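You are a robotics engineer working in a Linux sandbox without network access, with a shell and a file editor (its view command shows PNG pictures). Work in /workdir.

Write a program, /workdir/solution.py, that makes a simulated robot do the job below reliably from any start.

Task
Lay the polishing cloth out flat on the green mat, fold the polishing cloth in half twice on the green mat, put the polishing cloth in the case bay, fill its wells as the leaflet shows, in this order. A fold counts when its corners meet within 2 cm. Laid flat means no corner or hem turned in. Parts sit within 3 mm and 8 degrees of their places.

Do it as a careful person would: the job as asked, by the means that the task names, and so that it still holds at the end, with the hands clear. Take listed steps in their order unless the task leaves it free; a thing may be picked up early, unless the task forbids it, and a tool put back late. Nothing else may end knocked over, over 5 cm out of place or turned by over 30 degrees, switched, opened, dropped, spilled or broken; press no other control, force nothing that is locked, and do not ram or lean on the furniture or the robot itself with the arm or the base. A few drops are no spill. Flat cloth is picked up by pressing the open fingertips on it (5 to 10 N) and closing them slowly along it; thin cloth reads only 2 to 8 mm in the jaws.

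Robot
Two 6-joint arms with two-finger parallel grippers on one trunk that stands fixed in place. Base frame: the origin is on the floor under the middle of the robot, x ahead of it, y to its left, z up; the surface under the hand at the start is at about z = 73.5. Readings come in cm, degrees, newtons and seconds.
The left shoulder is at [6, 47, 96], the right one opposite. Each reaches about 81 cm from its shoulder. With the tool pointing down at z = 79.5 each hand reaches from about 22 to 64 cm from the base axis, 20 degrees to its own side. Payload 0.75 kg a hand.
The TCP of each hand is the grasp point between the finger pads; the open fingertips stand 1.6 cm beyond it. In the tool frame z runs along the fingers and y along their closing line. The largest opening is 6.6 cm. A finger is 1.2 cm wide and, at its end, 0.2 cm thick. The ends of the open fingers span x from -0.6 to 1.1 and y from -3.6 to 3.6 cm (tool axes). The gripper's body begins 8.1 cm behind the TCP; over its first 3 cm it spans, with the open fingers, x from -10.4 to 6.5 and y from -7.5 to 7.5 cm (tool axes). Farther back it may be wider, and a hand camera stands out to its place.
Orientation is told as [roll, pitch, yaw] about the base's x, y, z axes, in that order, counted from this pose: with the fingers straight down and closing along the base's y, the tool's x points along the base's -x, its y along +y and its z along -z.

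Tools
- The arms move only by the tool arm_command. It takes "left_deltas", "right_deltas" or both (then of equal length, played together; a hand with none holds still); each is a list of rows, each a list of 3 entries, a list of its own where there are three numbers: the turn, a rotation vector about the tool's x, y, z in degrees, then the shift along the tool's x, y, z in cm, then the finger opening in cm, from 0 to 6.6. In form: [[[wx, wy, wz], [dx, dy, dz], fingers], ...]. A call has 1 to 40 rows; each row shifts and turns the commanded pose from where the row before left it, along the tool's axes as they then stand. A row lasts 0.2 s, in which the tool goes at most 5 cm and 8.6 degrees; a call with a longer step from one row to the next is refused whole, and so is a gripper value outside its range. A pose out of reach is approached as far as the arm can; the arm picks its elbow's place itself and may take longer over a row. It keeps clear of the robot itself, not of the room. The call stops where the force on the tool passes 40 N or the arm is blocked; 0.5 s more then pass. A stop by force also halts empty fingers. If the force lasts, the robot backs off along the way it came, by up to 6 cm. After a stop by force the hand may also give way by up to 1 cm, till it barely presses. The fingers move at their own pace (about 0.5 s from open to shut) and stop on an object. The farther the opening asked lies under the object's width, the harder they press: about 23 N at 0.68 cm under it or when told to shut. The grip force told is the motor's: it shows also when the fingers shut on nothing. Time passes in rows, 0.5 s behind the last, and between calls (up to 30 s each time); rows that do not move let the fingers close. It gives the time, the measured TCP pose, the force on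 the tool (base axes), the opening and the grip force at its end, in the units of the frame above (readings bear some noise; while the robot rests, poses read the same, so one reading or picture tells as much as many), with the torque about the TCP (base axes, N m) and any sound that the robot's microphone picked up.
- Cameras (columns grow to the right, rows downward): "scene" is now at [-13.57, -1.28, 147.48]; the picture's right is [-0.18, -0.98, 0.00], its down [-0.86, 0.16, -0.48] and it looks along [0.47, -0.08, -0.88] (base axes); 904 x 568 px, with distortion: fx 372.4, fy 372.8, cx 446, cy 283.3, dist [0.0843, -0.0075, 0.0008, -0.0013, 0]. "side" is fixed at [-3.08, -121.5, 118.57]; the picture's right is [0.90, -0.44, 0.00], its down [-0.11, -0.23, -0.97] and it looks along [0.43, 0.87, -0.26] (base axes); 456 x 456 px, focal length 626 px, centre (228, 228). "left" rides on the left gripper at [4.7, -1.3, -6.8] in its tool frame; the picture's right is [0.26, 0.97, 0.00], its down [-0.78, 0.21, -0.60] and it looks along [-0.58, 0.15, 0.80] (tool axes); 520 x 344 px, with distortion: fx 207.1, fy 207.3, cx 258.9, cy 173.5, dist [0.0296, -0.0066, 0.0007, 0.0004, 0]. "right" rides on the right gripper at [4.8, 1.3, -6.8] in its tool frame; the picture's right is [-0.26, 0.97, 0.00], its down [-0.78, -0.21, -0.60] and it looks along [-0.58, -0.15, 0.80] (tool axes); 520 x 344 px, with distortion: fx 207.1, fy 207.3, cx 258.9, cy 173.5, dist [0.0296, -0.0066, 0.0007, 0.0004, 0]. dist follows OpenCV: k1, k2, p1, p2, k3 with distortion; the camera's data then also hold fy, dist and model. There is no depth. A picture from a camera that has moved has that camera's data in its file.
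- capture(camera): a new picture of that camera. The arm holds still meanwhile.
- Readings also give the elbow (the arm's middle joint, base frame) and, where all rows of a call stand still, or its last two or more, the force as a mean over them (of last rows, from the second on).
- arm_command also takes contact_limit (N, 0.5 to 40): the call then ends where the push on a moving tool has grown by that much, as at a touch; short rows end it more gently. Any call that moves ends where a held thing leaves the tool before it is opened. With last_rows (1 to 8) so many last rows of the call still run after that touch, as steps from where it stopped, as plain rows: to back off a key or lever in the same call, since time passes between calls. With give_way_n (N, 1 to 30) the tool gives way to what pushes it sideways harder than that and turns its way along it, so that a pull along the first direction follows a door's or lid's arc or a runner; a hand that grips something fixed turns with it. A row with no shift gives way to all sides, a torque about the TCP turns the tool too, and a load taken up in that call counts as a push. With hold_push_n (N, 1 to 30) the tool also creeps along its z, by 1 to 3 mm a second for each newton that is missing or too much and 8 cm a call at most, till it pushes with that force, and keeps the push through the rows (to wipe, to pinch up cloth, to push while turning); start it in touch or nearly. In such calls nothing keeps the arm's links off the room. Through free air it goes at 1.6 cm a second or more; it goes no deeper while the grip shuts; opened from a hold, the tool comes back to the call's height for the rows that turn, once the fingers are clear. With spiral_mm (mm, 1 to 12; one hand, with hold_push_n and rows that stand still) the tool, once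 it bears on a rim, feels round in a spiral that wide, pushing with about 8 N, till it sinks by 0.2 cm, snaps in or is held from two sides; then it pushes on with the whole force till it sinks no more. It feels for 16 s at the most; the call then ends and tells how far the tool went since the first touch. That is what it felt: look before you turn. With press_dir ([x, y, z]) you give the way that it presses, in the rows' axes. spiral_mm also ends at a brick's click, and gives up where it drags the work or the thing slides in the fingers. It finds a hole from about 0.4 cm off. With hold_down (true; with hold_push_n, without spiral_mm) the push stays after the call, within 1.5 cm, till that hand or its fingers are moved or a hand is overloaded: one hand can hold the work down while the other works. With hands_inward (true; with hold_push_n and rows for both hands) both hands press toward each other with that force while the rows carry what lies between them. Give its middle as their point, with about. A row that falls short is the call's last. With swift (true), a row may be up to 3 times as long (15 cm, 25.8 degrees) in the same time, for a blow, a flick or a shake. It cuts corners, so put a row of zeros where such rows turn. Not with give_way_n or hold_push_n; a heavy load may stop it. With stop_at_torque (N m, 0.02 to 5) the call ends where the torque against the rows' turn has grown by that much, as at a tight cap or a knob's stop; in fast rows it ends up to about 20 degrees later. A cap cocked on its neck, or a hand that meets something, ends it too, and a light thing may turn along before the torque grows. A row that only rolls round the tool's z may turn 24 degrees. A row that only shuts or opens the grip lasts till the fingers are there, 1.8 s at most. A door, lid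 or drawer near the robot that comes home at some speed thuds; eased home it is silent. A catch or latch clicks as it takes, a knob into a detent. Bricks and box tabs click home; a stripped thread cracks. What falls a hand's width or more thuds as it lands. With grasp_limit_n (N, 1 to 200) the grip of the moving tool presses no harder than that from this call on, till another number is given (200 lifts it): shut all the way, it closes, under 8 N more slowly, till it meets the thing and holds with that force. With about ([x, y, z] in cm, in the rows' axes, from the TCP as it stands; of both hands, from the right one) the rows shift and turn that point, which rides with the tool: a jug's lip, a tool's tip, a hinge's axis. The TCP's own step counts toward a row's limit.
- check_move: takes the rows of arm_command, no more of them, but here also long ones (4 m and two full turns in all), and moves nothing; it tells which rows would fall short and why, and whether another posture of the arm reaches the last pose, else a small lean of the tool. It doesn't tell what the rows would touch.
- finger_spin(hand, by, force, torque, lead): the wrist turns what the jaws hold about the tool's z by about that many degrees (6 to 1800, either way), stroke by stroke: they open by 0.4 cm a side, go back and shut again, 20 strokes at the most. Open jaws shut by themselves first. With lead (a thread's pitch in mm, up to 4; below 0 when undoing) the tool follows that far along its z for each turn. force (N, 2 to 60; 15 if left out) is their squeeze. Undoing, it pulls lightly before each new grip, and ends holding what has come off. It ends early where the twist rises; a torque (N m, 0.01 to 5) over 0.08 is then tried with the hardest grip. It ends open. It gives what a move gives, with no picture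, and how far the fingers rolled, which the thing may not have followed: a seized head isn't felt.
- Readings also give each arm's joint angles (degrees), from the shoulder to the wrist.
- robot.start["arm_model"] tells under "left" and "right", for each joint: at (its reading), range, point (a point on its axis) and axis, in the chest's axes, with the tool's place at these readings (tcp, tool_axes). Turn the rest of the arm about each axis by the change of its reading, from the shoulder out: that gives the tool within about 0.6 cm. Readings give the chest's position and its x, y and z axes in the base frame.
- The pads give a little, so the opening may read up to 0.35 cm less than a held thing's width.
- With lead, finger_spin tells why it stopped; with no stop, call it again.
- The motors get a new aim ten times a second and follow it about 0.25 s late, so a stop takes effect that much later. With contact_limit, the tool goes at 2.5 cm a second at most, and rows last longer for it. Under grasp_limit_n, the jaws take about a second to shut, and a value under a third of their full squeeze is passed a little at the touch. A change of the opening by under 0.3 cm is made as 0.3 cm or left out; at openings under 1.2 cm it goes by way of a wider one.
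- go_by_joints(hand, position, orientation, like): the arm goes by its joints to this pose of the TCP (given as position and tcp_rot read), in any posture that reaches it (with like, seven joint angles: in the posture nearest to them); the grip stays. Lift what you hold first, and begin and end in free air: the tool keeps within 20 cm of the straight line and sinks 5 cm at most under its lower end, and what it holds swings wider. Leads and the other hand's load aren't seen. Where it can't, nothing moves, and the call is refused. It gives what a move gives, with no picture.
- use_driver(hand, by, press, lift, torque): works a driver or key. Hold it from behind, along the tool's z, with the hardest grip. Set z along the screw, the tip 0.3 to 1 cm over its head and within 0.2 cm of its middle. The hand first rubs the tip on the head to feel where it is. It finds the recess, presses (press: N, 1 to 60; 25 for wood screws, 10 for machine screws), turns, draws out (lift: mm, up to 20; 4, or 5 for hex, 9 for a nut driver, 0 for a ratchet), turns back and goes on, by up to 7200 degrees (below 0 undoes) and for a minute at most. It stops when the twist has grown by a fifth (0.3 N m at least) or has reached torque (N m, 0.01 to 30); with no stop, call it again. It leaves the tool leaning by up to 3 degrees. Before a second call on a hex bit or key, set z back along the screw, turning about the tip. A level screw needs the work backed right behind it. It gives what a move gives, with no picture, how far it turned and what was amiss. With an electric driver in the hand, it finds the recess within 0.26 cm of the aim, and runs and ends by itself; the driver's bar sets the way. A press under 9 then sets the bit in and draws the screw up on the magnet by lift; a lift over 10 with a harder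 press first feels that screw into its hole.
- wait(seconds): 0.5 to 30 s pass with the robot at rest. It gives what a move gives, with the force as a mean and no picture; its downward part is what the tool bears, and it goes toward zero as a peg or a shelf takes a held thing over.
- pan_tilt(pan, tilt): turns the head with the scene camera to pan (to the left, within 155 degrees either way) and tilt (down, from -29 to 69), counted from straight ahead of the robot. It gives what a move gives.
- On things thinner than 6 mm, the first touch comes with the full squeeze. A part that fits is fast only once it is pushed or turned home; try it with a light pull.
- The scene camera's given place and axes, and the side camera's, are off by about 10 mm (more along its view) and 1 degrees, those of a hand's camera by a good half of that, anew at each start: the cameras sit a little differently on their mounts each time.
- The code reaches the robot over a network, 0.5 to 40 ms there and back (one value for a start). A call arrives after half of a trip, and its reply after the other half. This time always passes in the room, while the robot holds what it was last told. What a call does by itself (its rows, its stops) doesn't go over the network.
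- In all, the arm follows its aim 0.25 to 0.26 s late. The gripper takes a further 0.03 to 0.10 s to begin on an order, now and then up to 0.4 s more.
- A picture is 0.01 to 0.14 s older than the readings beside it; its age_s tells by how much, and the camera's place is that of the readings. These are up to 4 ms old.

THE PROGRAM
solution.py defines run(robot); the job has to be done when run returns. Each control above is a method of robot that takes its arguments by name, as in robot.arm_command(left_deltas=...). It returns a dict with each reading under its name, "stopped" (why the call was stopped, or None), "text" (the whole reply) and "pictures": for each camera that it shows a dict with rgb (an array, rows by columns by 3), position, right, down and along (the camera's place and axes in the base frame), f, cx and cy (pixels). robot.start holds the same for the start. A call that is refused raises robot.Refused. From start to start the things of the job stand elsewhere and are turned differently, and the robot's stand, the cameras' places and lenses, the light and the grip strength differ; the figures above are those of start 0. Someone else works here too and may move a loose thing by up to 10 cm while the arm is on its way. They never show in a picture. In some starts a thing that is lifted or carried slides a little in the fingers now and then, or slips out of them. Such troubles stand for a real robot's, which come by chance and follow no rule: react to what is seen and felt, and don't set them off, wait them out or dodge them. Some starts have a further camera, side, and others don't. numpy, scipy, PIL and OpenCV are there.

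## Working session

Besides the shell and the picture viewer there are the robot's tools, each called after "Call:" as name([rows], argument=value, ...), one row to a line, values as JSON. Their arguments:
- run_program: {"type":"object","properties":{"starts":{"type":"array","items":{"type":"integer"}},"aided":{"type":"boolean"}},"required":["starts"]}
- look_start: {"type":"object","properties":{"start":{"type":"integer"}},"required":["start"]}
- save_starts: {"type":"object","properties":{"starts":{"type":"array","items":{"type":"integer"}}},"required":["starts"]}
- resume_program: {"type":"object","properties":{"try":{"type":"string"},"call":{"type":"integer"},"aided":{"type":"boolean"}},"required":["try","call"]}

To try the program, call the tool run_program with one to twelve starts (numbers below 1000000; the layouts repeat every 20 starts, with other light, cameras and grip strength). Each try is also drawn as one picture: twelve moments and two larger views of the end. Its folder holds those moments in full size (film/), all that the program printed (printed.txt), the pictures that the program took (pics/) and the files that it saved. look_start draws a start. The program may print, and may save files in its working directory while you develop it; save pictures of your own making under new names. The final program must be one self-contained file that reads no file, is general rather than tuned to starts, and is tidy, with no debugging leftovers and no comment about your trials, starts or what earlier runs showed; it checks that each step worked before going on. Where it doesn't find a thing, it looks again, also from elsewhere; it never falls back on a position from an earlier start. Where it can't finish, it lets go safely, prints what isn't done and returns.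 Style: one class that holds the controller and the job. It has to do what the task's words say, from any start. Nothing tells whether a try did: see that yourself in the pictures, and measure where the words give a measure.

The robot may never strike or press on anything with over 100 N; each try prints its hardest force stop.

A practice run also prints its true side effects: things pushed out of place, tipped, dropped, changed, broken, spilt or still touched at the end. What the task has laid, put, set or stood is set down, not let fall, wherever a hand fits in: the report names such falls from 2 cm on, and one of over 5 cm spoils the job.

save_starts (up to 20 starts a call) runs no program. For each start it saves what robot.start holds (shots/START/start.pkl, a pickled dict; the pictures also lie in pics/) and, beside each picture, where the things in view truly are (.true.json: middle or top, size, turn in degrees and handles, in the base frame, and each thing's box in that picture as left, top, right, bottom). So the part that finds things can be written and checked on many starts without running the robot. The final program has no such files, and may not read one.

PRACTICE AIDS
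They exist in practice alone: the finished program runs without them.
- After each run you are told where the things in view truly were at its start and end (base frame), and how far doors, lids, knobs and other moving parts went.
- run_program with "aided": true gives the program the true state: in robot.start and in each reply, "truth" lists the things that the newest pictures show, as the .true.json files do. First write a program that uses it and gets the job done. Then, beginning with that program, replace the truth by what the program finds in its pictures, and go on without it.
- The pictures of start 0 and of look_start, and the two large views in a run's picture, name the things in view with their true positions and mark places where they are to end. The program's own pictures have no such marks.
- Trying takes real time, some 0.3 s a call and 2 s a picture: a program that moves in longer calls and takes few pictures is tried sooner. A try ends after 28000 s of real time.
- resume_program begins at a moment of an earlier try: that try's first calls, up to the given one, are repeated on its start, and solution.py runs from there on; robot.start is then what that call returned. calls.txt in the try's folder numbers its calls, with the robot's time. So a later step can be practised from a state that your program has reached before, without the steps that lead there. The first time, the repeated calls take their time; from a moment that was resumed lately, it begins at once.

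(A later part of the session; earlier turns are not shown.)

```bash
cd /workdir && cat dev.py mock.py tmp/mk2.py tmp/ed.py rs.sh lg2.sh
```

```text
import glob,sys,time,pickle
_src=''.join(open(f).read() for f in sorted(glob.glob('/workdir/src/[0-9]*.py')))
exec(compile(_src,'/workdir/tmp/all.py','exec'))
try: open('/workdir/tmp/all.py','w').write(_src)
except OSError: pass
np.set_printoptions(precision=2,suppress=True,linewidth=200)
def rpy(R): return Rotation.from_matrix(R@TOOL_DOWN).as_euler('xyz',degrees=True)
import builtins
def print(*a,**k):
    with open('log.txt','a') as f: builtins.print(*a,**k,file=f)
class Spy:
    """Robot wrapper that keeps the truth and prints stops."""
    def __init__(s,robot):
        s.r=robot; s.start=robot.start; s.Refused=robot.Refused; s.truth=robot.start.get('truth'); s.n=0; s.clock=0
    def __getattr__(s,name):
        def call(**kw):
            r=getattr(s.r,name)(**kw); s.n+=1; s.clock=r.get('clock',s.clock)
            if name=='capture' and 'truth' in r: s.truth=r['truth']
            if r.get('stopped'): print(f'  [{s.n}] STOP',r['stopped'][:160])
            if name=='arm_command':
                for l in r['text'].split('\n'):
                    if not l.startswith(('left_','right_','clock','chest','head','left joints allow','right joints allow','truth','stops so far')) and not r.get('stopped') and l.strip(): print(f'  [{s.n}] TEXT',l[:250])
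            return r
        return call
class Dev(Job):
    def __init__(s,robot):
        super().__init__(Spy(robot)); s.k=0
    def thing(s,name):
        for t in s.robot.truth or []:
            if t['name']==name: return t
    def show(s,h,tag=''):
        r=s.reading; p,R=s.pose(h); a,B=s.aim(h)
        print(f"[{s.robot.n}] {tag} t={r['clock']} {h} aim {a} {rpy(B).round()} off {p-a} F {r[h+'_ft_force']} op {r[h+'_opening']} gf {r[h+'_grip_force']}")
    def offset(s):
        t=s.thing('green mat'); return s.mat-np.array(t['top']) if t else np.zeros(3)
    def corners(s):
        t=s.thing('polishing cloth'); return t and np.array(t['own_corners'])+s.offset()
    def topview(s,cam,x0=-26,x1=24,y0=-44,y1=46,res=0.125,z=73.8):
        X=np.stack(np.meshgrid(np.arange(x1,x0,-res)+s.mat[0],np.arange(y1,y0,-res)+s.mat[1],[z],indexing='ij'),-1)[:,:,0]
        im=np.clip(s.sample(cam['rgb'],s.project(cam,X)),0,255).astype(np.uint8)[...,::-1].copy()
        return im,lambda p:(int((s.mat[1]+y1-p[1])/res),int((s.mat[0]+x1-p[0])/res))
    def snap(s,tag,cam=None,marks=()):
        cam=cam or s.look('scene'); im,px=s.topview(cam); c=s.corners(); t=s.thing('polishing cloth')
        if c is not None:
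            for i,p in enumerate(c): cv2.circle(im,px(p),2,(255,0,0),-1); cv2.putText(im,str(i),px(p),0,.5,(255,255,255))
            print(f'[{s.robot.n}] SNAP {s.k} {tag} t={s.robot.clock}',(c-s.mat).round(1).tolist(),'top',t['top_z'],'open',t['lies_open'])
        for p,d in marks: cv2.circle(im,px(p),5,(0,255,255) if d<1.2 else (0,0,255),1)
        cv2.putText(im,f'{s.k} {tag}',(3,16),0,.6,(0,255,255),2); cv2.imwrite(f'top_{s.k:02d}.png',im)
        pickle.dump((tag,dict(cam,rgb=np.clip(cam['rgb'],0,255).astype(np.uint8)),s.mat,s.mat_axes,c,t),open(f'snap_{s.k:02d}.pkl','wb')); s.k+=1
        pickle.dump(({k:v for k,v in s.__dict__.items() if k!='robot' and not callable(v)},s.robot.n,s.robot.truth),open(f'state_{s.k-1:02d}.pkl','wb'))
        return cam
    @classmethod
    def restore(cls,robot,folder,k):
        s=cls.__new__(cls); d,n,t=pickle.load(open(f'/workdir/runs/{folder}/state_{k:02d}.pkl','rb')); s.__dict__.update(dict(dict(places={},seated=[],case=None,case_axes=np.eye(3),held=None,lean=0,lowest_at=None,true_corner=False),**d)); s.robot=Spy(robot); s.robot.n=n; s.robot.truth=t
        for h in HANDS:
            if norm(s.pose(h)[0]-s.aim(h)[0])>3: s.command[h]=s.read_tcp(h)
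        return s
    def setup(s):
        s.park(); assert s.calibrate_head()
        for h in HANDS: assert s.calibrate_arm(h); print(h,s.mount[h][0]-s.told_mount[h][0],[e for _,e in s.arm_errors[h]])
        print('mat',s.mat,rotvec(s.mat_axes),'offset',s.offset(),'head',s.head_error,s.gains)
    def side(s,tag):
        try: cv2.imwrite(f'side_{tag}.png',np.asarray(s.robot.capture(camera='side')['pictures']['side']['rgb'])[...,::-1])
        except Exception as e: pass
    def trace(s,tag,hands):
        r=s.reading
        print(f"[{s.robot.n}] {tag} t={r['clock']}",*[f"| {h[0]} at {(s.pose(h)[0]-s.mat).round(1)} lag {(s.aim(h)[0]-s.pose(h)[0]).round(1)} yaw {yaw_of(s.pose(h)[1]):.0f} lean {np.degrees(np.arccos(-s.pose(h)[1][2,2])):.0f} F {r[h+'_ft_force']} op {r[h+'_opening']} gf {r[h+'_grip_force']}" for h in hands])
        if tag in ('hang',): s.side(f'{s.robot.n:03d}')
    def see_cloth(s):
        s.park(); cam=s.look('scene'); look=s.look; park=s.park
        s.look=lambda n:cam; s.park=lambda:None
        try: r=super().see_cloth()
        finally: del s.look, s.park
        s.snap('see',cam,[(k['tip'],s.corner_doubt(k)) for k in r['corners']] if r else ())
        if r: print('    area %.0f sides %.1f %.1f over %.1f'%(r['area'],*r['sides'],s.overhang(r)),*[f"| {(k['tip']-s.mat)[:2].round(1)} y{k['yaw']:.0f} a{k['angle']:.0f} b{k['blunt']:.1f} r{k['runs'][0]:.0f},{k['runs'][1]:.0f} d{s.corner_doubt(k):.1f}" for k in r['corners'][:4]])
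        return r
    def shot(s,h,tag,centre=None,half=55,zoom=3):
        """Upright close-up from a hand's camera, saved as cu_NN.png."""
        cam=s.look(h); c=s.project(cam,s.pose(h)[0] if centre is None else centre)
        im=cv2.getRectSubPix(np.clip(255*(cam['rgb']/255)**0.7,0,255).astype(np.uint8),(2*half,2*half),tuple(np.clip(c,0,519).astype(float)))[::-1,::-1,::-1]
        im=cv2.resize(im,(250,250),interpolation=cv2.INTER_CUBIC); cv2.putText(im,tag,(3,14),0,.45,(0,255,255))
        cv2.imwrite(f'cu_{len(glob.glob("cu_*.png")):02d}.png',im)
    def look_away(s):
        s.park(); s.robot.pan_tilt(pan=150,tilt=-20)
def variant():
    import os
    n=len(glob.glob('/workdir/tmp/var_*')); open(f'/workdir/tmp/var_{n}','w').close(); return n
def near(cs,p): return min(cs,key=lambda k:norm((k['tip']-p)[:2]))
def view(s,name,tag,centre,half=14):
    """Crop of half cm round a point from any camera, saved as a close-up."""
    cam=s.camera_of(s.robot.capture(camera=name)['pictures'][name]) if name=='side' else s.look(name)
    c=s.project(cam,centre); n=int(cam['lens'][0,0]*half/((centre-cam['at'])@cam['axes'][:,2]))
    im=cv2.getRectSubPix(np.clip(255*(cam['rgb']/255)**0.8,0,255).astype(np.uint8),(2*n,2*n),tuple(c.astype(float)))[...,::-1]
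    if name in HANDS: im=im[::-1,::-1]
    im=cv2.resize(im,(250,250),interpolation=cv2.INTER_CUBIC); cv2.putText(im,tag,(3,14),0,.45,(0,255,255))
    cv2.imwrite(f'cu_{len(glob.glob("cu_*.png")):02d}.png',im)
def spread(s):
    c=s.corners(); print('SPREAD 3d %.2f 2d %.2f'%(norm(c[:,None]-c[None]).max(),norm((c[:,None]-c[None])[...,:2]).max()))
def truth(s):
    s.robot.capture(camera='scene'); return s.corners()
def save_pic(s,cam,tag):
    pickle.dump((dict(cam,rgb=np.clip(cam['rgb'],0,255).astype(np.uint8)),s.mat,s.mat_axes,s.corners(),s.reading[cam['name']+'_opening'] if cam['name'] in HANDS else 0),open(f'pic_{tag}.pkl','wb'))
def _debug(s,name,tag):
    cam=s.last_camera; im=np.clip(255*(cam['rgb']/255)**0.8,0,255).astype(np.uint8)[...,::-1].copy(); im=cv2.resize(im,None,fx=2,fy=2,interpolation=cv2.INTER_CUBIC)
    dot=lambda P,c:[cv2.circle(im,tuple((q*2+.5).round().astype(int).tolist()),0,c,-1) for q in np.clip(s.project(cam,P),-9,999)]
    for e in s.case_edges(cam): dot(e[0],(0,255,255))
    p,R=s.pose_behind(cam); f,a=p+R@s.held[0],R@s.held[1]; ring=np.array([turn(a*t)@unit(np.cross(a,vec(1,0,0))) for t in range(0,360,10)])
    for z,r,_ in PARTS[name]['rings']: dot(f+a*z+ring*r,(255,0,255))
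    im=im[::-1,::-1][190:,330:730].copy(); cv2.putText(im,name+' '+tag,(3,14),0,.5,(0,255,255)); cv2.imwrite(f'cu_{len(glob.glob("cu_*.png")):02d}.png',im)
    pickle.dump((name,tag,dict(cam,rgb=np.clip(cam['rgb'],0,255).astype(np.uint8)),{k:v for k,v in s.__dict__.items() if k not in('robot','last_camera') and not callable(v)}),open(f'dbg_{len(glob.glob("dbg_*.pkl")):02d}.pkl','wb'))
Dev.debug=_debug
def parts_truth(s):
    s.robot.capture(camera='scene'); c=s.thing('optics care case')
    print('case',c and (c['centre'],c['yaw']),*[(t['name'][:7],(np.array(t['centre'])-(c['centre'] if c else 0))[:2].round(1).tolist(),t['foot_top_z'][0],t['tilt']) for t in s.robot.truth if t['name'] in ('lens spray','dust blower','swab tube','dusting brush','grease pot','colour filter')])
def jac(s,h):
    m=s.robot.start['arm_model'][h]; q=np.array(s.reading[h+'_joint angles'])-m['at']; R=np.eye(3); t=np.zeros(3); cols=[]; p=s.read_tcp(h)[0]-s.robot.start['chest position']
    for i in range(7):
        a=R@np.array(m['axis'][i],float); o=R@np.array(m['point'][i],float)+t
        if i!=2: cols.append(np.r_[np.cross(a,p-o)*np.pi/180,a])
        D=turn(a*q[i]); R=D@R; t=D@(t-o)+o
    return np.array(cols).T
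_play=Job.play
def play(s,rows,**o):
    r=_play(s,rows,**o)
    if getattr(s,'jlog',None) is not None:
        h='right'; p,R=s.read_tcp(h); c,C=s.command[h]; J=jac(s,h)
        s.jlog.append((s.robot.n,np.array(s.reading[h+'_joint angles'])[[0,1,3,4,5,6]],np.linalg.solve(J,np.r_[c-p,rotvec(C@R.T)]),J,p,R,s.reading[h+'_ft_force']))
    return r
Dev.play=play
import os
START=int(os.getcwd().split('start')[-1]) if 'start' in os.getcwd() else int(os.environ.get('START',0))
def report(s,tag,sight):
    c=s.corners(); c=c[np.argsort([heading(p-c.mean(0))%360 for p in c])]
    print('R',tag,'a%.0f'%sight['area'],'lnrf',norm(np.roll(c,-1,0)-c).round(1),'diag',norm(c[:2]-c[2:]).round(1),'z',(c[:,2]-MAT_Z).round(1),'top %.1f'%(s.thing('polishing cloth')['top_z']-MAT_Z),'over %.1f'%s.overhang(sight),'#%d'%(s.k-1))
def hems(s,tag=''):
    c=s.corners(); c=c[np.argsort([wrap(heading(p-c.mean(0))+45) for p in c])]
    print('HEMS',tag,'near right far left',norm(np.roll(c,-1,0)-c).round(1),'z',(c[:,2]-MAT_Z).round(1),'x',(c[:,0]-s.mat[0]).round(1))
def strip_report(s,sight):
    c=s.corners(); c=c[np.argsort(c[:,1])]; out=[]
    for pair in (c[2:],c[:2]):
        lo,hi=pair[np.argsort(pair[:,2])]; out.append((hi-lo).round(1))
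    print('R fold1 top-lower left',out[0],'right',out[1],'hem',(c.mean(0)-s.mat).round(1),'sides',np.round(sight['sides'],1),'#%d'%(s.k-1))
def square_report(s,across):
    c=s.corners(); d=(c-c.mean(0))@turn(UP*across)
    print('R square along',d[:,0].round(1),'out',d[:,1].round(1),'z',(c[:,2]-MAT_Z).round(1),'SPREAD %.2f'%norm(c[:,None]-c[None]).max(),'#%d'%(s.k-1))
"""Smoke-test robot: ideal arms, pictures made from saved scene snapshots. usage: Mock(run, state, [snap indices]); job = mock_job(...)"""
import pickle,os,numpy as np,cv2
import dev
from dev import *
from builtins import print
class Refused(Exception): pass
class Mock:
    Refused=Refused
    def __init__(s,run,snaps,job):
        s.snaps=[pickle.load(open(f'/workdir/runs/{run}/snap_{k:02d}.pkl','rb')) for k in snaps]; s.i=0; s.job=job
        s.start=pickle.load(open('/workdir/shots/0/start.pkl','rb')); s.cmd={h:job.read_tcp(h) for h in HANDS}; s.op={h:OPEN for h in HANDS}; s.t=0; s.n=0
        s.hand={h:job.camera_of(s.start['pictures'][h]) for h in HANDS}; s.held={h:0.2 for h in HANDS}
    def read(s):
        s.n+=1; r={'clock':round(s.t,1),'stopped':None,'text':'','pictures':{}}
        if s.n>4000: raise RuntimeError('endless')
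        for h in HANDS:
            p,R=s.cmd[h]; tip=s.job.true_pose(h,p+R@TIP,R)[0]; d=max(0,MAT_Z+0.1-tip[2]); p=p+UP*d
            o=HANDS[h=='left']; gap=s.cmd[h][0]-s.cmd[o][0]
            if s.op[h]==0==s.op[o] and norm(gap)>28: p=p-unit(gap)*(norm(gap)-28)/2
            r[h+'_position']=p.tolist(); r[h+'_tcp_rot']=rpy(R).tolist(); r[h+'_ft_force']=[0,0,round(12*d,1)]; r[h+'_opening']=max(s.op[h],s.held[h]); r[h+'_grip_force']=0; r[h+'_joint angles']=[0]*7
        return r
    def arm_command(s,**k):
        for h in HANDS:
            rows=k.get(h+'_deltas',[]); assert len(rows)<=40
            for w,d,o in rows:
                assert norm(np.array(d))<=5.001 and norm(np.array(w))<=8.6 and 0<=o<=6.6,(w,d,o)
                p,R=s.cmd[h]; s.cmd[h]=(p+R@d,R@turn(w))
                if s.op[h]==0 and o>0 and (h=='right' or s.op['right']>0): s.i=min(s.i+1,len(s.snaps)-1)
                s.op[h]=o
        s.t+=1; return s.read()
    def check_move(s,**k): return dict(s.read(),text='all rows reach')
    def pan_tilt(s,**k): return s.read()
    def wait(s,**k): return s.read()
    def capture(s,camera):
        tag,cam,mat,_,c,t=s.snaps[s.i]; J=s.job
        if camera=='scene': k=dict(cam); k=dict(k,at=k['at']-J.head_error[:3],axes=turn(-J.head_error[3:])@k['axes']); rgb=cam['rgb']
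        elif camera=='side': raise Refused()
        else:
            r=s.read(); p=np.array(r[camera+'_position']); R=s.cmd[camera][1]; tip=p+R@TIP; k=dict(s.hand[camera],name=camera)
            true=J.mounted(k,J.true_pose(camera,tip,R)); y,x=np.mgrid[:344,:520]
            P=J.on_plane(true,np.c_[x.ravel(),y.ravel()],73.8); rgb=J.sample(cam['rgb'].astype(np.float32),J.project(cam,P).reshape(344,520,2))
            o,A=J.told_mount[camera]; k=dict(k,at=tip+R@o,axes=R@A)
        L=k['lens']; r=s.read(); r['truth']=[t,{'name':'green mat','top':J.mat.tolist()}] if t else []
        if t and c is not None: r['truth'][0]=dict(t,own_corners=c.tolist())
        r['pictures']={camera:dict(rgb=rgb/J.gains[camera],position=k['at'],right=k['axes'][:,0],down=k['axes'][:,1],along=k['axes'][:,2],f=L[0,0],fy=L[1,1],cx=L[0,2],cy=L[1,2],dist=k['dist'])}
        return r
def mock_job(run,snaps):
    class R: start=pickle.load(open('/workdir/shots/0/start.pkl','rb')); Refused=Refused
    fresh=Dev(R); s=Dev.restore(R,run,snaps[0]); s.__dict__=dict(fresh.__dict__,**s.__dict__); s.let_go_at=[]; s.k=0
    s.robot=Spy(Mock(run,snaps,s)); s.setup=lambda:None
    os.makedirs('/workdir/tmp/mock',exist_ok=True); os.chdir('/workdir/tmp/mock'); os.system('rm -f /workdir/tmp/mock/*'); return s
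if __name__=='__main__':
    import sys
    run,snaps=sys.argv[1],[int(k) for k in sys.argv[2].split(',')]
    s=mock_job(run,snaps); ns={}; exec(open('/workdir/solution.py').read(),ns); ns['Dev']=lambda robot:s; ns['run'](None)
    log=open('log.txt').read(); print(s.robot.n,'calls;',len(log.splitlines()),'lines'); print(log[log.index('Traceback'):][-900:] if 'Traceback' in log else 'no traceback')
import sys; sys.path.insert(0,'/workdir')
import os; os.environ['START']=sys.argv[1]
from mock import *
import dev
s=mock_job(sys.argv[2],[int(k) for k in sys.argv[3].split(',')]); ns={}; exec(open('/workdir/solution.py').read(),ns)
class D:
    restore=staticmethod(lambda *a: s)
ns['Dev']=D; ns['variant']=lambda:int(sys.argv[4]) if len(sys.argv)>4 else 0; ns['run'](None)
print(open('log.txt').read()[-1500:])
def sub(p,a,b,n=1):
    p={'H':'src/00_head.py','A':'src/10_arms.py','C':'src/20_cams.py','CS':'src/30_cloth_sight.py','CH':'src/40_cloth_hand.py','FL':'src/45_flat.py','FO':'src/50_fold.py','S':'src/60_parts_sight.py','P':'src/70_parts.py','J':'src/90_job.py'}.get(p,p)
    t=open(p).read(); assert t.count(a)==n,(p,a,t.count(a)); open(p,'w').write(t.replace(a,b))
def put(p,name,text):
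    """Replace the method name (with its decorator) by text."""
    import re
    p={'H':'src/00_head.py','A':'src/10_arms.py','C':'src/20_cams.py','CS':'src/30_cloth_sight.py','CH':'src/40_cloth_hand.py','FL':'src/45_flat.py','FO':'src/50_fold.py','S':'src/60_parts_sight.py','P':'src/70_parts.py','J':'src/90_job.py'}.get(p,p)
    t=open(p).read(); m=re.search(r'(    @staticmethod\n)?    def %s\(.*?(?=\n\n    (?:def |@|# -)|\Z)'%name,t,re.S); assert m,name
    new=t[:m.start()]+text.strip('\n')+t[m.end():] if text.strip() else t[:m.start()].rstrip('\n')+t[m.end():]
    open(p,'w').write(new.rstrip('\n')+'\n')
#!/bin/bash
for d in runs/$1*; do echo "== ${d#runs/}"; grep -E '^R |Error|STOP' $d/log.txt | sed 's/^R //; s/  */ /g; s/\[ /[/g; s/ diag [^z]*z/ z/; s/top-lower //' | cut -c1-${2:-125} | awk '/^(draw|pull|lay |fold_|stow|alpha|done|strip\?|square\?)/{printf "%s; ",$0; next}{print}'; echo; done
#!/bin/bash
cat runs/$1*/log.txt | grep -v '^    area' | sed 's/ F \[[^]]*\]//g; s/ gf [0-9.]*//g; s/ t=[0-9.]*//; s/  */ /g' | cut -c1-${2:-200}
```

```bash
cd /workdir && cat src/60_parts_sight.py src/70_parts.py
```

```text
    # ------------------------------------------ seeing the case and the parts

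    def colour_maps(self, camera):
        """For each colour of the parts and the case, how much each pixel has it; judged against the table's wood."""
        rgb = cv2.GaussianBlur(camera["rgb"], (0, 0), 0.6)
        red, blue = self.chroma(rgb)
        light = np.log(rgb[..., 1] + 4)
        wood = (abs(red - 0.08) < 0.08) & (abs(blue + 0.23) < 0.09) & (light > 4.4)
        for values, usual in ((red, 0.08), (blue, -0.23), (light, 5.0)):
            values -= np.median(values[wood]) if wood.sum() > 500 else usual
        lit, neutral = above(light, -2.2, 0.4), above(0.27, abs(red), 0.1)
        maps = {"red": above(red + blue, 0.4, 0.3) * above(red, 0.2, 0.15),
                "green": above(-red - blue, 0.35, 0.3) * above(0.15, blue, 0.1) * above(-red, 0.2, 0.15),
                "blue": above(blue - red, 0.6, 0.3) * above(blue, 0.2, 0.1),
                "yellow": above(-blue, 0.3, 0.3) * above(0.25, abs(red), 0.1) * above(light, -0.9, 0.3),
                "brown": above(red - blue, 0.09, 0.1) * above(-light, 0.2, 0.25) * above(0.3, abs(red), 0.1),
                "cool": above(blue - red, 0.15, 0.15) * above(blue, 0.08, 0.08) * lit,
                "dark": above(-light, 0.7, 0.5) * neutral * above(blue, -0.2, 0.1)}
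        maps["slate"] = np.maximum(maps["cool"] * neutral, maps["dark"])
        maps["grey"] = maps["cool"] * neutral * above(light, -0.4, 0.3)
        maps["plain"] = np.ones_like(light)
        if camera["name"] in HANDS:
            maps["plain"] -= self.behind_fingers(camera)
        return {colour: (values * maps["plain"]).astype(np.float32) for colour, values in maps.items()}

    def likeness(self, camera, maps, name, feet, axes):
        """How well a part with these feet and axes fits the picture: about 1 where it is, 0 elsewhere."""
        bands = [band for band in PARTS[name]["bands"] if band[3]]
        view = unit(camera["at"] - feet - axes * bands[-1][1] / 2)
        end_on = (view * axes).sum(-1)
        near = unit(view - axes * end_on[:, None] + 1e-6)
        frame = np.stack([near, np.cross(axes, near), axes * np.ones_like(near)], 1)
        side_on = np.sqrt(1 - end_on ** 2)
        total, weights = 0, 0

        def seen(colour, points):
            pixels = self.project(camera, feet[:, None] + np.array(points, float) @ frame)
            return self.sample(maps[colour], pixels).mean(1), self.sample(maps["plain"], pixels).mean(1)

        def ring(radius, z, angles):
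            return [toward(angle) * radius + UP * z for angle in angles]

        for low, high, radius, colour in bands:
            heights = low + (high - low) * vec(0.2, 0.5, 0.8)
            patches = [([p for z in heights for p in ring(radius, z, (-55, -15, 15, 55))],
                        [p for z in heights for p in ring(radius + 0.35, z, (-90, 90))], (high - low) * side_on)]
            if high == bands[-1][1]:
                patches.append((ring(radius - 0.2, high, range(0, 360, 30)) + ring(radius / 2, high, range(0, 360, 90)),
                                ring(radius + 0.35, high, range(90, 271, 20)), 1.6 * radius * np.maximum(end_on, 0)))
            if low == 0:
                patches.append((ring(radius, 0.25, (-45, -15, 15, 45)), ring(radius + 0.4, -0.1, (-45, -15, 15, 45)), 0.6))
            for inside, outside, size in patches:
                (match, shown), (spill, _) = seen(colour, inside), seen(colour, outside)
                weight = size * (2 if high == bands[-1][1] else 1)
                total, weights = total + weight * (match - spill * shown), weights + weight * (0.3 + 0.7 * shown)
        return total / weights

    def search_part(self, camera, maps, name, feet, axis=UP):
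        """The likeliest of these feet, refined, and its likeness."""
        for step in (0.25, 0.06, None):
            scores = self.likeness(camera, maps, name, feet, axis)
            foot = feet[scores > scores.max() - 0.01].mean(0) if step is None else feet[scores.argmax()]
            if step:
                feet = foot + grid(5 * step, 5 * step, step)
        return foot, scores.max()

    def in_case(self, x, y, z=CASE_Z):
        return at_height(self.case + self.case_axes @ vec(x, y, 0), z)

    def search_case(self, camera, maps, centres, yaws):
        """The likeliest of these places of the case by its grey block of wells: (likeness, centre, yaw)."""
        wells = np.array([part["well"] for part in PARTS.values()])
        block = vec(0, -9.8, 0) + grid(9.45, 4.65, 1.55)
        block = block[(norm(block[:, None, :2] - wells[:, :2]) - wells[:, 2]).min(1) > 0.35]
        around = vec(0, -9.8, 0) + grid(10.8, 6, 1.2)
        around = around[(around[:, 0] > 10.5) | (abs(around[:, 1] + 9.8) > 5.5)]
        holes = np.array([vec(x, y, 0) + toward(angle) * radius / 2 for x, y, radius in wells for angle in (0, 120, 240)])
        options = []
        for yaw in yaws:
            grey = [self.sample(maps["grey"], self.project(camera, centres[:, None] + points @ turn(UP * yaw).T)).mean(1)
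                    for points in (block, around, holes)]
            scores = grey[0] - 0.7 * grey[1] - 0.5 * grey[2]
            options.append((scores.max(), centres[scores > scores.max() - 0.005].mean(0), yaw))
        return max(options, key=lambda option: option[0])

    def case_edges(self, camera, focus=None):
        """The rims of the empty wells and of their block; the well of the part named as focus counts most."""
        def grey(colours):
            red, blue = self.chroma(colours)
            return (abs(red) < 0.16) & (blue > -0.1) & (blue < 0.25) & (colours[..., 1] > 50)

        def hole(inside, outside):
            return 1.0 * (grey(outside) & (outside[..., 1] > 1.2 * inside[..., 1]) & (abs(self.chroma(inside)[0]) < 0.25))

        def near_side(inside, outside):
            return 1.0 * (grey(inside) & grey(outside) & (inside[..., 1] > 1.12 * outside[..., 1] + 4))

        def far_side(inside, outside):
            return 1.0 * (grey(inside) & (inside[..., 1] > 80) & ((inside[..., 1] > 1.2 * outside[..., 1])
                          | (self.chroma(inside)[1] - self.chroma(outside)[1] > 0.12)))

        def rim(inside, outside):
            return 1.0 * ((outside[..., 1] > 1.5 * inside[..., 1]) & (self.chroma(outside)[1] < -0.1))

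        edges = []
        for name in (name for name in PARTS if name not in self.seated):
            x, y, radius = PARTS[name]["well"]
            out = np.array([toward(angle) for angle in range(0, 360, 3 if name == focus else 12)])
            edges.append((self.in_case(x, y, FLOOR_Z + WELL_DEPTH) + out * radius, np.cross(UP, out), out, hole))
        for start, end, count in (((10, -15), (10, -4.6), 14), ((10, -4.6), (-10, -4.6), 22), ((-10, -4.6), (-10, -15), 14),
                                  ((-10, -15), (10, -15), 22), ((10, -4.6), (10, 15), 14)):
            strength, z = (rim, CASE_Z + 0.2) if end[1] > 0 else (far_side, CASE_Z)
            start, end = self.in_case(*start, z), self.in_case(*end, z)
            if (camera["at"] - start) @ unit(np.cross(end - start, UP)) > 1:
                strength = near_side
            along = np.tile(end - start, (count, 1))
            edges.append((start + along * np.linspace(0.04, 0.96, count)[:, None], along, np.cross(along, UP), strength))
        return edges

    def covered(self, camera, places):
        """The pixels that the fingers and the parts at {name: (foot, axis)} cover."""
        covered = self.behind_fingers(camera) if camera["name"] in HANDS else np.zeros(camera["rgb"].shape[:2], np.uint8)
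        for name, (foot, axis) in places.items():
            across = unit(np.cross(axis, vec(1, 0.1, 0.2)))
            ring = np.array([turn(axis * angle) @ across for angle in range(0, 360, 30)])
            for low, high, radius, _ in PARTS[name]["bands"]:
                points = np.concatenate([foot + axis * z + ring * (radius + 0.08) for z in (low, high)])
                if name in self.seated:
                    points[:, 2] = np.maximum(points[:, 2], CASE_Z)
                if ((points - camera["at"]) @ camera["axes"][:, 2]).min() > 1:
                    pixels = np.clip(self.project(camera, points), -999, 1999).astype(np.int32)
                    cv2.fillConvexPoly(covered, cv2.convexHull(pixels), 1)
        return covered

    def seat(self, name):
        """Where a part's foot stands in its well."""
        return self.in_case(*PARTS[name]["well"][:2], FLOOR_Z)

    def seats(self):
        return {name: (self.seat(name), UP) for name in self.seated}

    def fit_to_case(self, camera, widths, spread, held=None):
        """The change that puts the camera right by the case's edges, and how many points on them show."""
        places = self.seats()
        if held:
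            point, axes = self.pose_behind(camera)
            places[held] = (point + axes @ self.held[0], axes @ self.held[1])
        plain = 1 - self.covered(camera, places)
        change, seen = self.fit_camera(dict(camera, rgb=camera["rgb"] * plain[..., None]),
                                       self.case_edges(camera, held), widths, spread)
        return change, seen.sum()

    def find_case(self, camera, maps, centres, yaws):
        """Look for the case at these places; False if it does not show."""
        likeness, centre, yaw = self.search_case(camera, maps, centres, yaws)
        if likeness < 0.3:
            return False
        self.case, self.case_axes = centre, turn(UP * yaw)
        change, seen = self.fit_to_case(camera, (5, 3, 2), vec(3, 3, 0, 0, 0, 3))
        if seen >= 30:
            back = turn(-UP * change[5])
            self.case = at_height(camera["at"] + back @ (centre - camera["at"] - change[:3]), CASE_Z)
            self.case_axes = back @ self.case_axes
        self.trace("case %.2f seen %d %s yaw %.1f" % (likeness, seen, self.case - self.mat, rotvec(self.case_axes)[2]), [])
        return True

    def survey(self):
        """Find the case and the parts that stand on the table; False if the case does not show."""
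        self.park()
        camera = self.look("scene")
        maps = self.colour_maps(camera)
        if not self.find_case(camera, maps, self.on_mat(5, -38, CASE_Z) + grid(14, 16, 0.8), range(-40, 41, 5)):
            return False
        feet = self.on_mat(-2, -34, TABLE_Z) + grid(22, 32, 0.5)
        feet = feet[(np.abs((feet - self.case) @ self.case_axes)[:, :2] > vec(10.5, 15.5)).any(1)]
        self.places = self.seats()
        for name in (name for name in PARTS if name not in self.seated):
            plain = 1 - self.covered(camera, self.places)
            foot, likeness = self.search_part(camera, {colour: m * plain for colour, m in maps.items()}, name, feet)
            self.trace("%s %.2f %s" % (name, likeness, foot - self.mat), [])
            if likeness > 0.4:
                self.places[name] = (foot, UP)
        return True

    def fit_held(self, camera, name):
        """Find how the part sits between the fingers, from the edges of its rings; False if they do not show."""
        view = dict(camera, at=self.mount["right"][0], axes=self.mount["right"][1])
        rgb = cv2.GaussianBlur(camera["rgb"], (0, 0), 1)
        level = cv2.GaussianBlur(rgb, (0, 0), 5).mean(-1, keepdims=True) + 12
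        gx, gy = (cv2.Sobel(rgb, -1, *order, scale=1 / 8) / level for order in ((1, 0), (0, 1)))
        slopes = np.stack([(gy * gy).mean(-1), -2 * (gx * gy).mean(-1), (gx * gx).mean(-1)], -1)
        foot, axis = self.held
        near = unit(np.cross(axis, np.cross(view["at"] - foot, axis)))
        frame = np.stack([near, np.cross(axis, near), axis])
        arcs = [(z, radius, angle) for z, radius, half in PARTS[name]["rings"]
                for angle in np.linspace(-half, half, 20)]
        weights = np.array([2.0 if z == 0 or half == 180 else 1 for z, _, half in PARTS[name]["rings"]]).repeat(20)
        points = foot + np.array([toward(angle) * radius + UP * z for z, radius, angle in arcs]) @ frame
        along = np.array([toward(angle + 90) for _, _, angle in arcs]) @ frame
        u, v = unit(self.project(view, points + along * 1e-2) - self.project(view, points)).T
        change = np.zeros(4)
        for halves, counts in (((1.2, 0, 1.6, 24), (25, 1, 17, 17)), ((0.15, 0.1, 0.3, 3), (7, 5, 7, 7)),
                               ((0.05, 0.04, 0.1, 1), (5, 5, 5, 5))):
            steps = np.meshgrid(*(np.linspace(-half, half, count) for half, count in zip(halves, counts)))
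            changes = change + np.stack(steps, -1).reshape(-1, 4)
            moved = points @ turn(changes[:, 3:] * vec(0, -1, 0)) + changes[:, None, :3]
            pixels = self.project(view, moved)
            slope = np.sqrt(np.abs((self.sample(slopes, pixels) * np.stack([u * u, u * v, v * v], -1)).sum(-1)))
            slope[:, :20] *= above(pixels[:, 30, 1] - pixels[:, 10, 1], 4, 2)[:, None]  # the ring over it may hide the foot
            scores = slope / (slope + 0.05) @ weights / weights.sum()
            best = (scores - 0.02 * np.minimum(norm(changes / vec(0.5, 0.2, 0.5, 2.5)), 8)).argmax()
            change = changes[best]
        self.trace("held %.2f change %s" % (scores[best], change), [])
        if scores[best] > 0.42:
            tilt = turn(vec(0, change[3], 0))
            self.held = (tilt @ foot + change[:3], tilt @ axis)
        return scores[best] > 0.42

    def place_by_case(self):
        """Look at the case with the right hand to learn that arm's error there; False if it does not show."""
        for x, y, z in ((-13, -8, 90), (-15, -3, 93), (-11, -13, 88)):
            point = self.in_case(x, y, z)
            axes = self.leaning("right", point, 0)
            if axes is not None:
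                self.approach({"right": (point, axes)}, None)
                if self.look_at_case((18, 9, 4, 2), (1, 1, 0.6, 1.5, 1.5, 2)):
                    return True
        return False

    def look_at_case(self, widths, spread, held=None):
        """Learn the right arm's error anew from the case in its hand's picture; False if too little of it shows."""
        camera = self.look("right")
        if held:
            self.fit_held(camera, held)
        change, seen = self.fit_to_case(camera, widths, vec(*spread), held)
        self.trace("case seen %d change %s" % (seen, change), [])
        self.last_camera = self.moved(camera, change)
        if seen >= 25:
            self.note_arm_error("right", camera["read"], self.pose_behind(self.moved(camera, change)))
        return seen >= 25

    # ------------------------------------------------------ filling the wells

    @staticmethod
    def tips_on(name, foot, axes):
        """Where the fingertips are when a tool with these axes holds a part that stands at foot."""
        return foot + UP * (PARTS[name]["grip"] + 0.8 * -axes[2, 2]) + axes[:, 2] * 0.8

    @staticmethod
    def width_of(name):
        return 2 * max(radius for _, _, radius, _ in PARTS[name]["bands"])

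    def grasp_axes(self, name, foot, lean, spare):
        """The tool's axes, with this lean, that hold the part at foot best clear of the others; or None."""
        options = []
        for change in range(-100, 101, 10):
            axes = tool_axes(self.bearing("right", foot) + change, lean)
            tips = self.tips_on(name, foot, axes)
            if all(self.reaches("right", tips + UP * z, axes) for z in (-1, 4)):
                room = self.clearance(tips, axes, self.width_of(name) + spare, [name])
                options.append((min(room, spare / 2) - abs(change) / 100, axes))
        return max(options, key=lambda option: option[0])[1] if options else None

    def part_from_hand(self, name, reach):
        """Place a part anew by the right hand's picture; False if it is not within reach of where it was."""
        camera = self.look("right")
        foot, likeness = self.search_part(camera, self.colour_maps(camera), name,
                                          self.places[name][0] + grid(reach, reach, 0.3))
        self.trace("%s seen %.2f moved %s" % (name, likeness, foot - self.places[name][0]), [])
        if likeness > 0.4:
            self.places[name] = (foot, UP)
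        return likeness > 0.4

    def take_part(self, name):
        """Grip a standing part with the lean that its well needs, and lift it; False if it is not held."""
        hand, part = "right", PARTS[name]
        lean = next((lean for lean in range(0, 46, 3) if self.grasp_axes(name, self.seat(name) + UP, lean, 1) is not None), None)
        axes = None if lean is None else self.grasp_axes(name, self.places[name][0], lean, 2)
        if axes is None:
            return False
        over = part["bands"][-1][1] - part["grip"] + 1.6
        opening = self.width_of(name) + 2

        def tips(height):
            return self.tips_on(name, self.places[name][0], axes) + UP * height

        self.approach({hand: (at_height(tips(0), TRAVEL_Z - 2), axes)}, OPEN)
        if not self.part_from_hand(name, 4):
            return False
        self.move(hand, tips(over + 0.8), axes, opening)
        self.steer({hand: (tips(over), axes)})
        if not self.part_from_hand(name, 1.5):
            return False
        for height in np.r_[np.arange(over - 0.5, 0.3, -1.1), 0.2, 0]:
            self.steer({hand: (tips(height), axes)})
        self.trace("at part, off %s" % (self.pose(hand)[0] - tips(0)), [hand])
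        self.grip({hand: [0, 0, 0]})
        point, turned = self.pose(hand)
        foot, upright = turned.T @ (self.places[name][0] - point), turned.T @ UP
        upright = unit(upright * vec(1, 0, 1))
        self.held = (foot * vec(1, 0, 1), upright)
        self.move(hand, at_height(self.aim(hand)[0], TRAVEL_Z - 3 + part["grip"]), step=2.5)
        self.trace("lifted", [hand])
        del self.places[name]
        self.lean = lean
        return self.holds_part(name)

    def holds_part(self, name):
        if self.reading["right_opening"] < self.width_of(name) * 0.6:
            self.held = None
        return self.held is not None

    def held_place(self):
        point, axes = self.pose("right")
        return point + axes @ self.held[0], axes @ self.held[1]

    def holding_pose(self, foot, axes):
        """The hand's pose, near these axes, that holds the part upright with its foot there."""
        axis = axes @ self.held[1]
        axes = turn(unit(np.cross(axis, UP)) * np.degrees(np.arccos(np.clip(axis[2], -1, 1)))) @ axes
        return foot - axes @ self.held[0], axes

    def hold_over(self, seat, heights, axes):
        for height in heights:
            self.steer({"right": self.holding_pose(seat + UP * (WELL_DEPTH + height), axes)})

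    def lower_into(self, seat):
        """Lower the held part into its well till it meets something; gives how high over its seat it then is.

        The joints stick and slip under small corrections but repeat a whole stroke well, so the stroke
        is rehearsed over the well till it ends at its middle, and only then carried through.
        """
        hand, mark = "right", seat + UP * (WELL_DEPTH + 0.55)
        end, axes = self.aim(hand)
        end = end + mark - self.held_place()[0]
        out = self.bearing(hand, seat)
        aside = UP * 2.4 - toward(out) * 0.9 + toward(out + 90) * 1.1

        def stroke(depth):
            self.play(self.route([{hand: (point, axes, None)} for point in
                                  (end + UP * 2, end + aside, end + aside, end + UP * 1.6, end - UP * depth)], 0.55))

        log = []
        for count in range(6):
            stroke(0)
            miss = self.held_place()[0] - mark
            log.append("%s F%.0f" % (miss.round(2), self.reading["right_ft_force"][2]))
            end = end - miss * (1 if count < 2 else 0.6)
            if norm(miss[:2]) < 0.08 and count:
                break
        free, end = self.reading[hand + "_ft_force"][2], end - toward(out) * 0.14  # the wrist trails outward
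        stroke(1.1)
        for count in range(11):
            miss, push = self.held_place()[0] - seat, self.reading[hand + "_ft_force"][2] - free
            log.append("%s F%.0f" % (miss.round(2), self.reading["right_ft_force"][2]))
            on_rim = miss[2] > WELL_DEPTH - 0.45
            if count > 4 if on_rim else push > 7:
                break
            shift = UP * np.clip((push - 4) / 12, -0.3, 0.3) - unit(at_height(miss, 0)) * 0.25 if on_rim else -UP * 0.4
            self.move(hand, self.aim(hand)[0] + shift)
        self.trace("lowered " + " ".join(log), [])
        return self.held_place()[0][2] - seat[2]

    def insert_part(self, name):
        """Stand the held part in its well and let go; False if it is lost or does not go in."""
        hand = "right"
        for attempt in range(6):
            seat = self.seat(name)
            axes = self.grasp_axes(name, seat + UP, self.lean, 1.2)
            if attempt % 3 == 0:
                point = at_height(self.holding_pose(seat, axes)[0], TRAVEL_Z - 3 + PARTS[name]["grip"]) - toward(yaw_of(axes)) * 2
                self.approach({hand: (point, self.leaning(hand, point, yaw_of(axes), self.lean))}, 0)
                if not self.holds_part(name):
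                    return False
                self.look_at_case((16, 8, 3, 2), (1, 1, 0.5, 1.2, 1.2, 1.5), name)
                self.debug(name, "high")
            self.move(hand, *self.holding_pose(seat + UP * (WELL_DEPTH + 6), axes), step=2)
            self.hold_over(seat, (5, 4.5), axes)
            self.look_at_case((7, 3, 2), (0.5, 0.5, 0.15, 0.3, 0.3, 0.7), name)
            self.hold_over(seat, (3.3, 2.4), axes)
            self.look_at_case((3, 2), (0.2, 0.2, 0, 0, 0, 0.3), name)
            self.debug(name, "low")
            if not self.holds_part(name):
                return False
            if self.lower_into(seat) < 0.8:
                break
        else:
            return False
        self.release_part()
        return True

    def release_part(self):
        hand = "right"
        self.grip({hand: [self.reading[hand + "_opening"] + 1.3] * 2})
        self.held = None
        start, turned = self.pose(hand)
        for height in (0.5, 1.5, 3, 5):
            self.steer({hand: (start + UP * height, turned)})
        self.move(hand, self.aim(hand)[0] + UP * 4)
```

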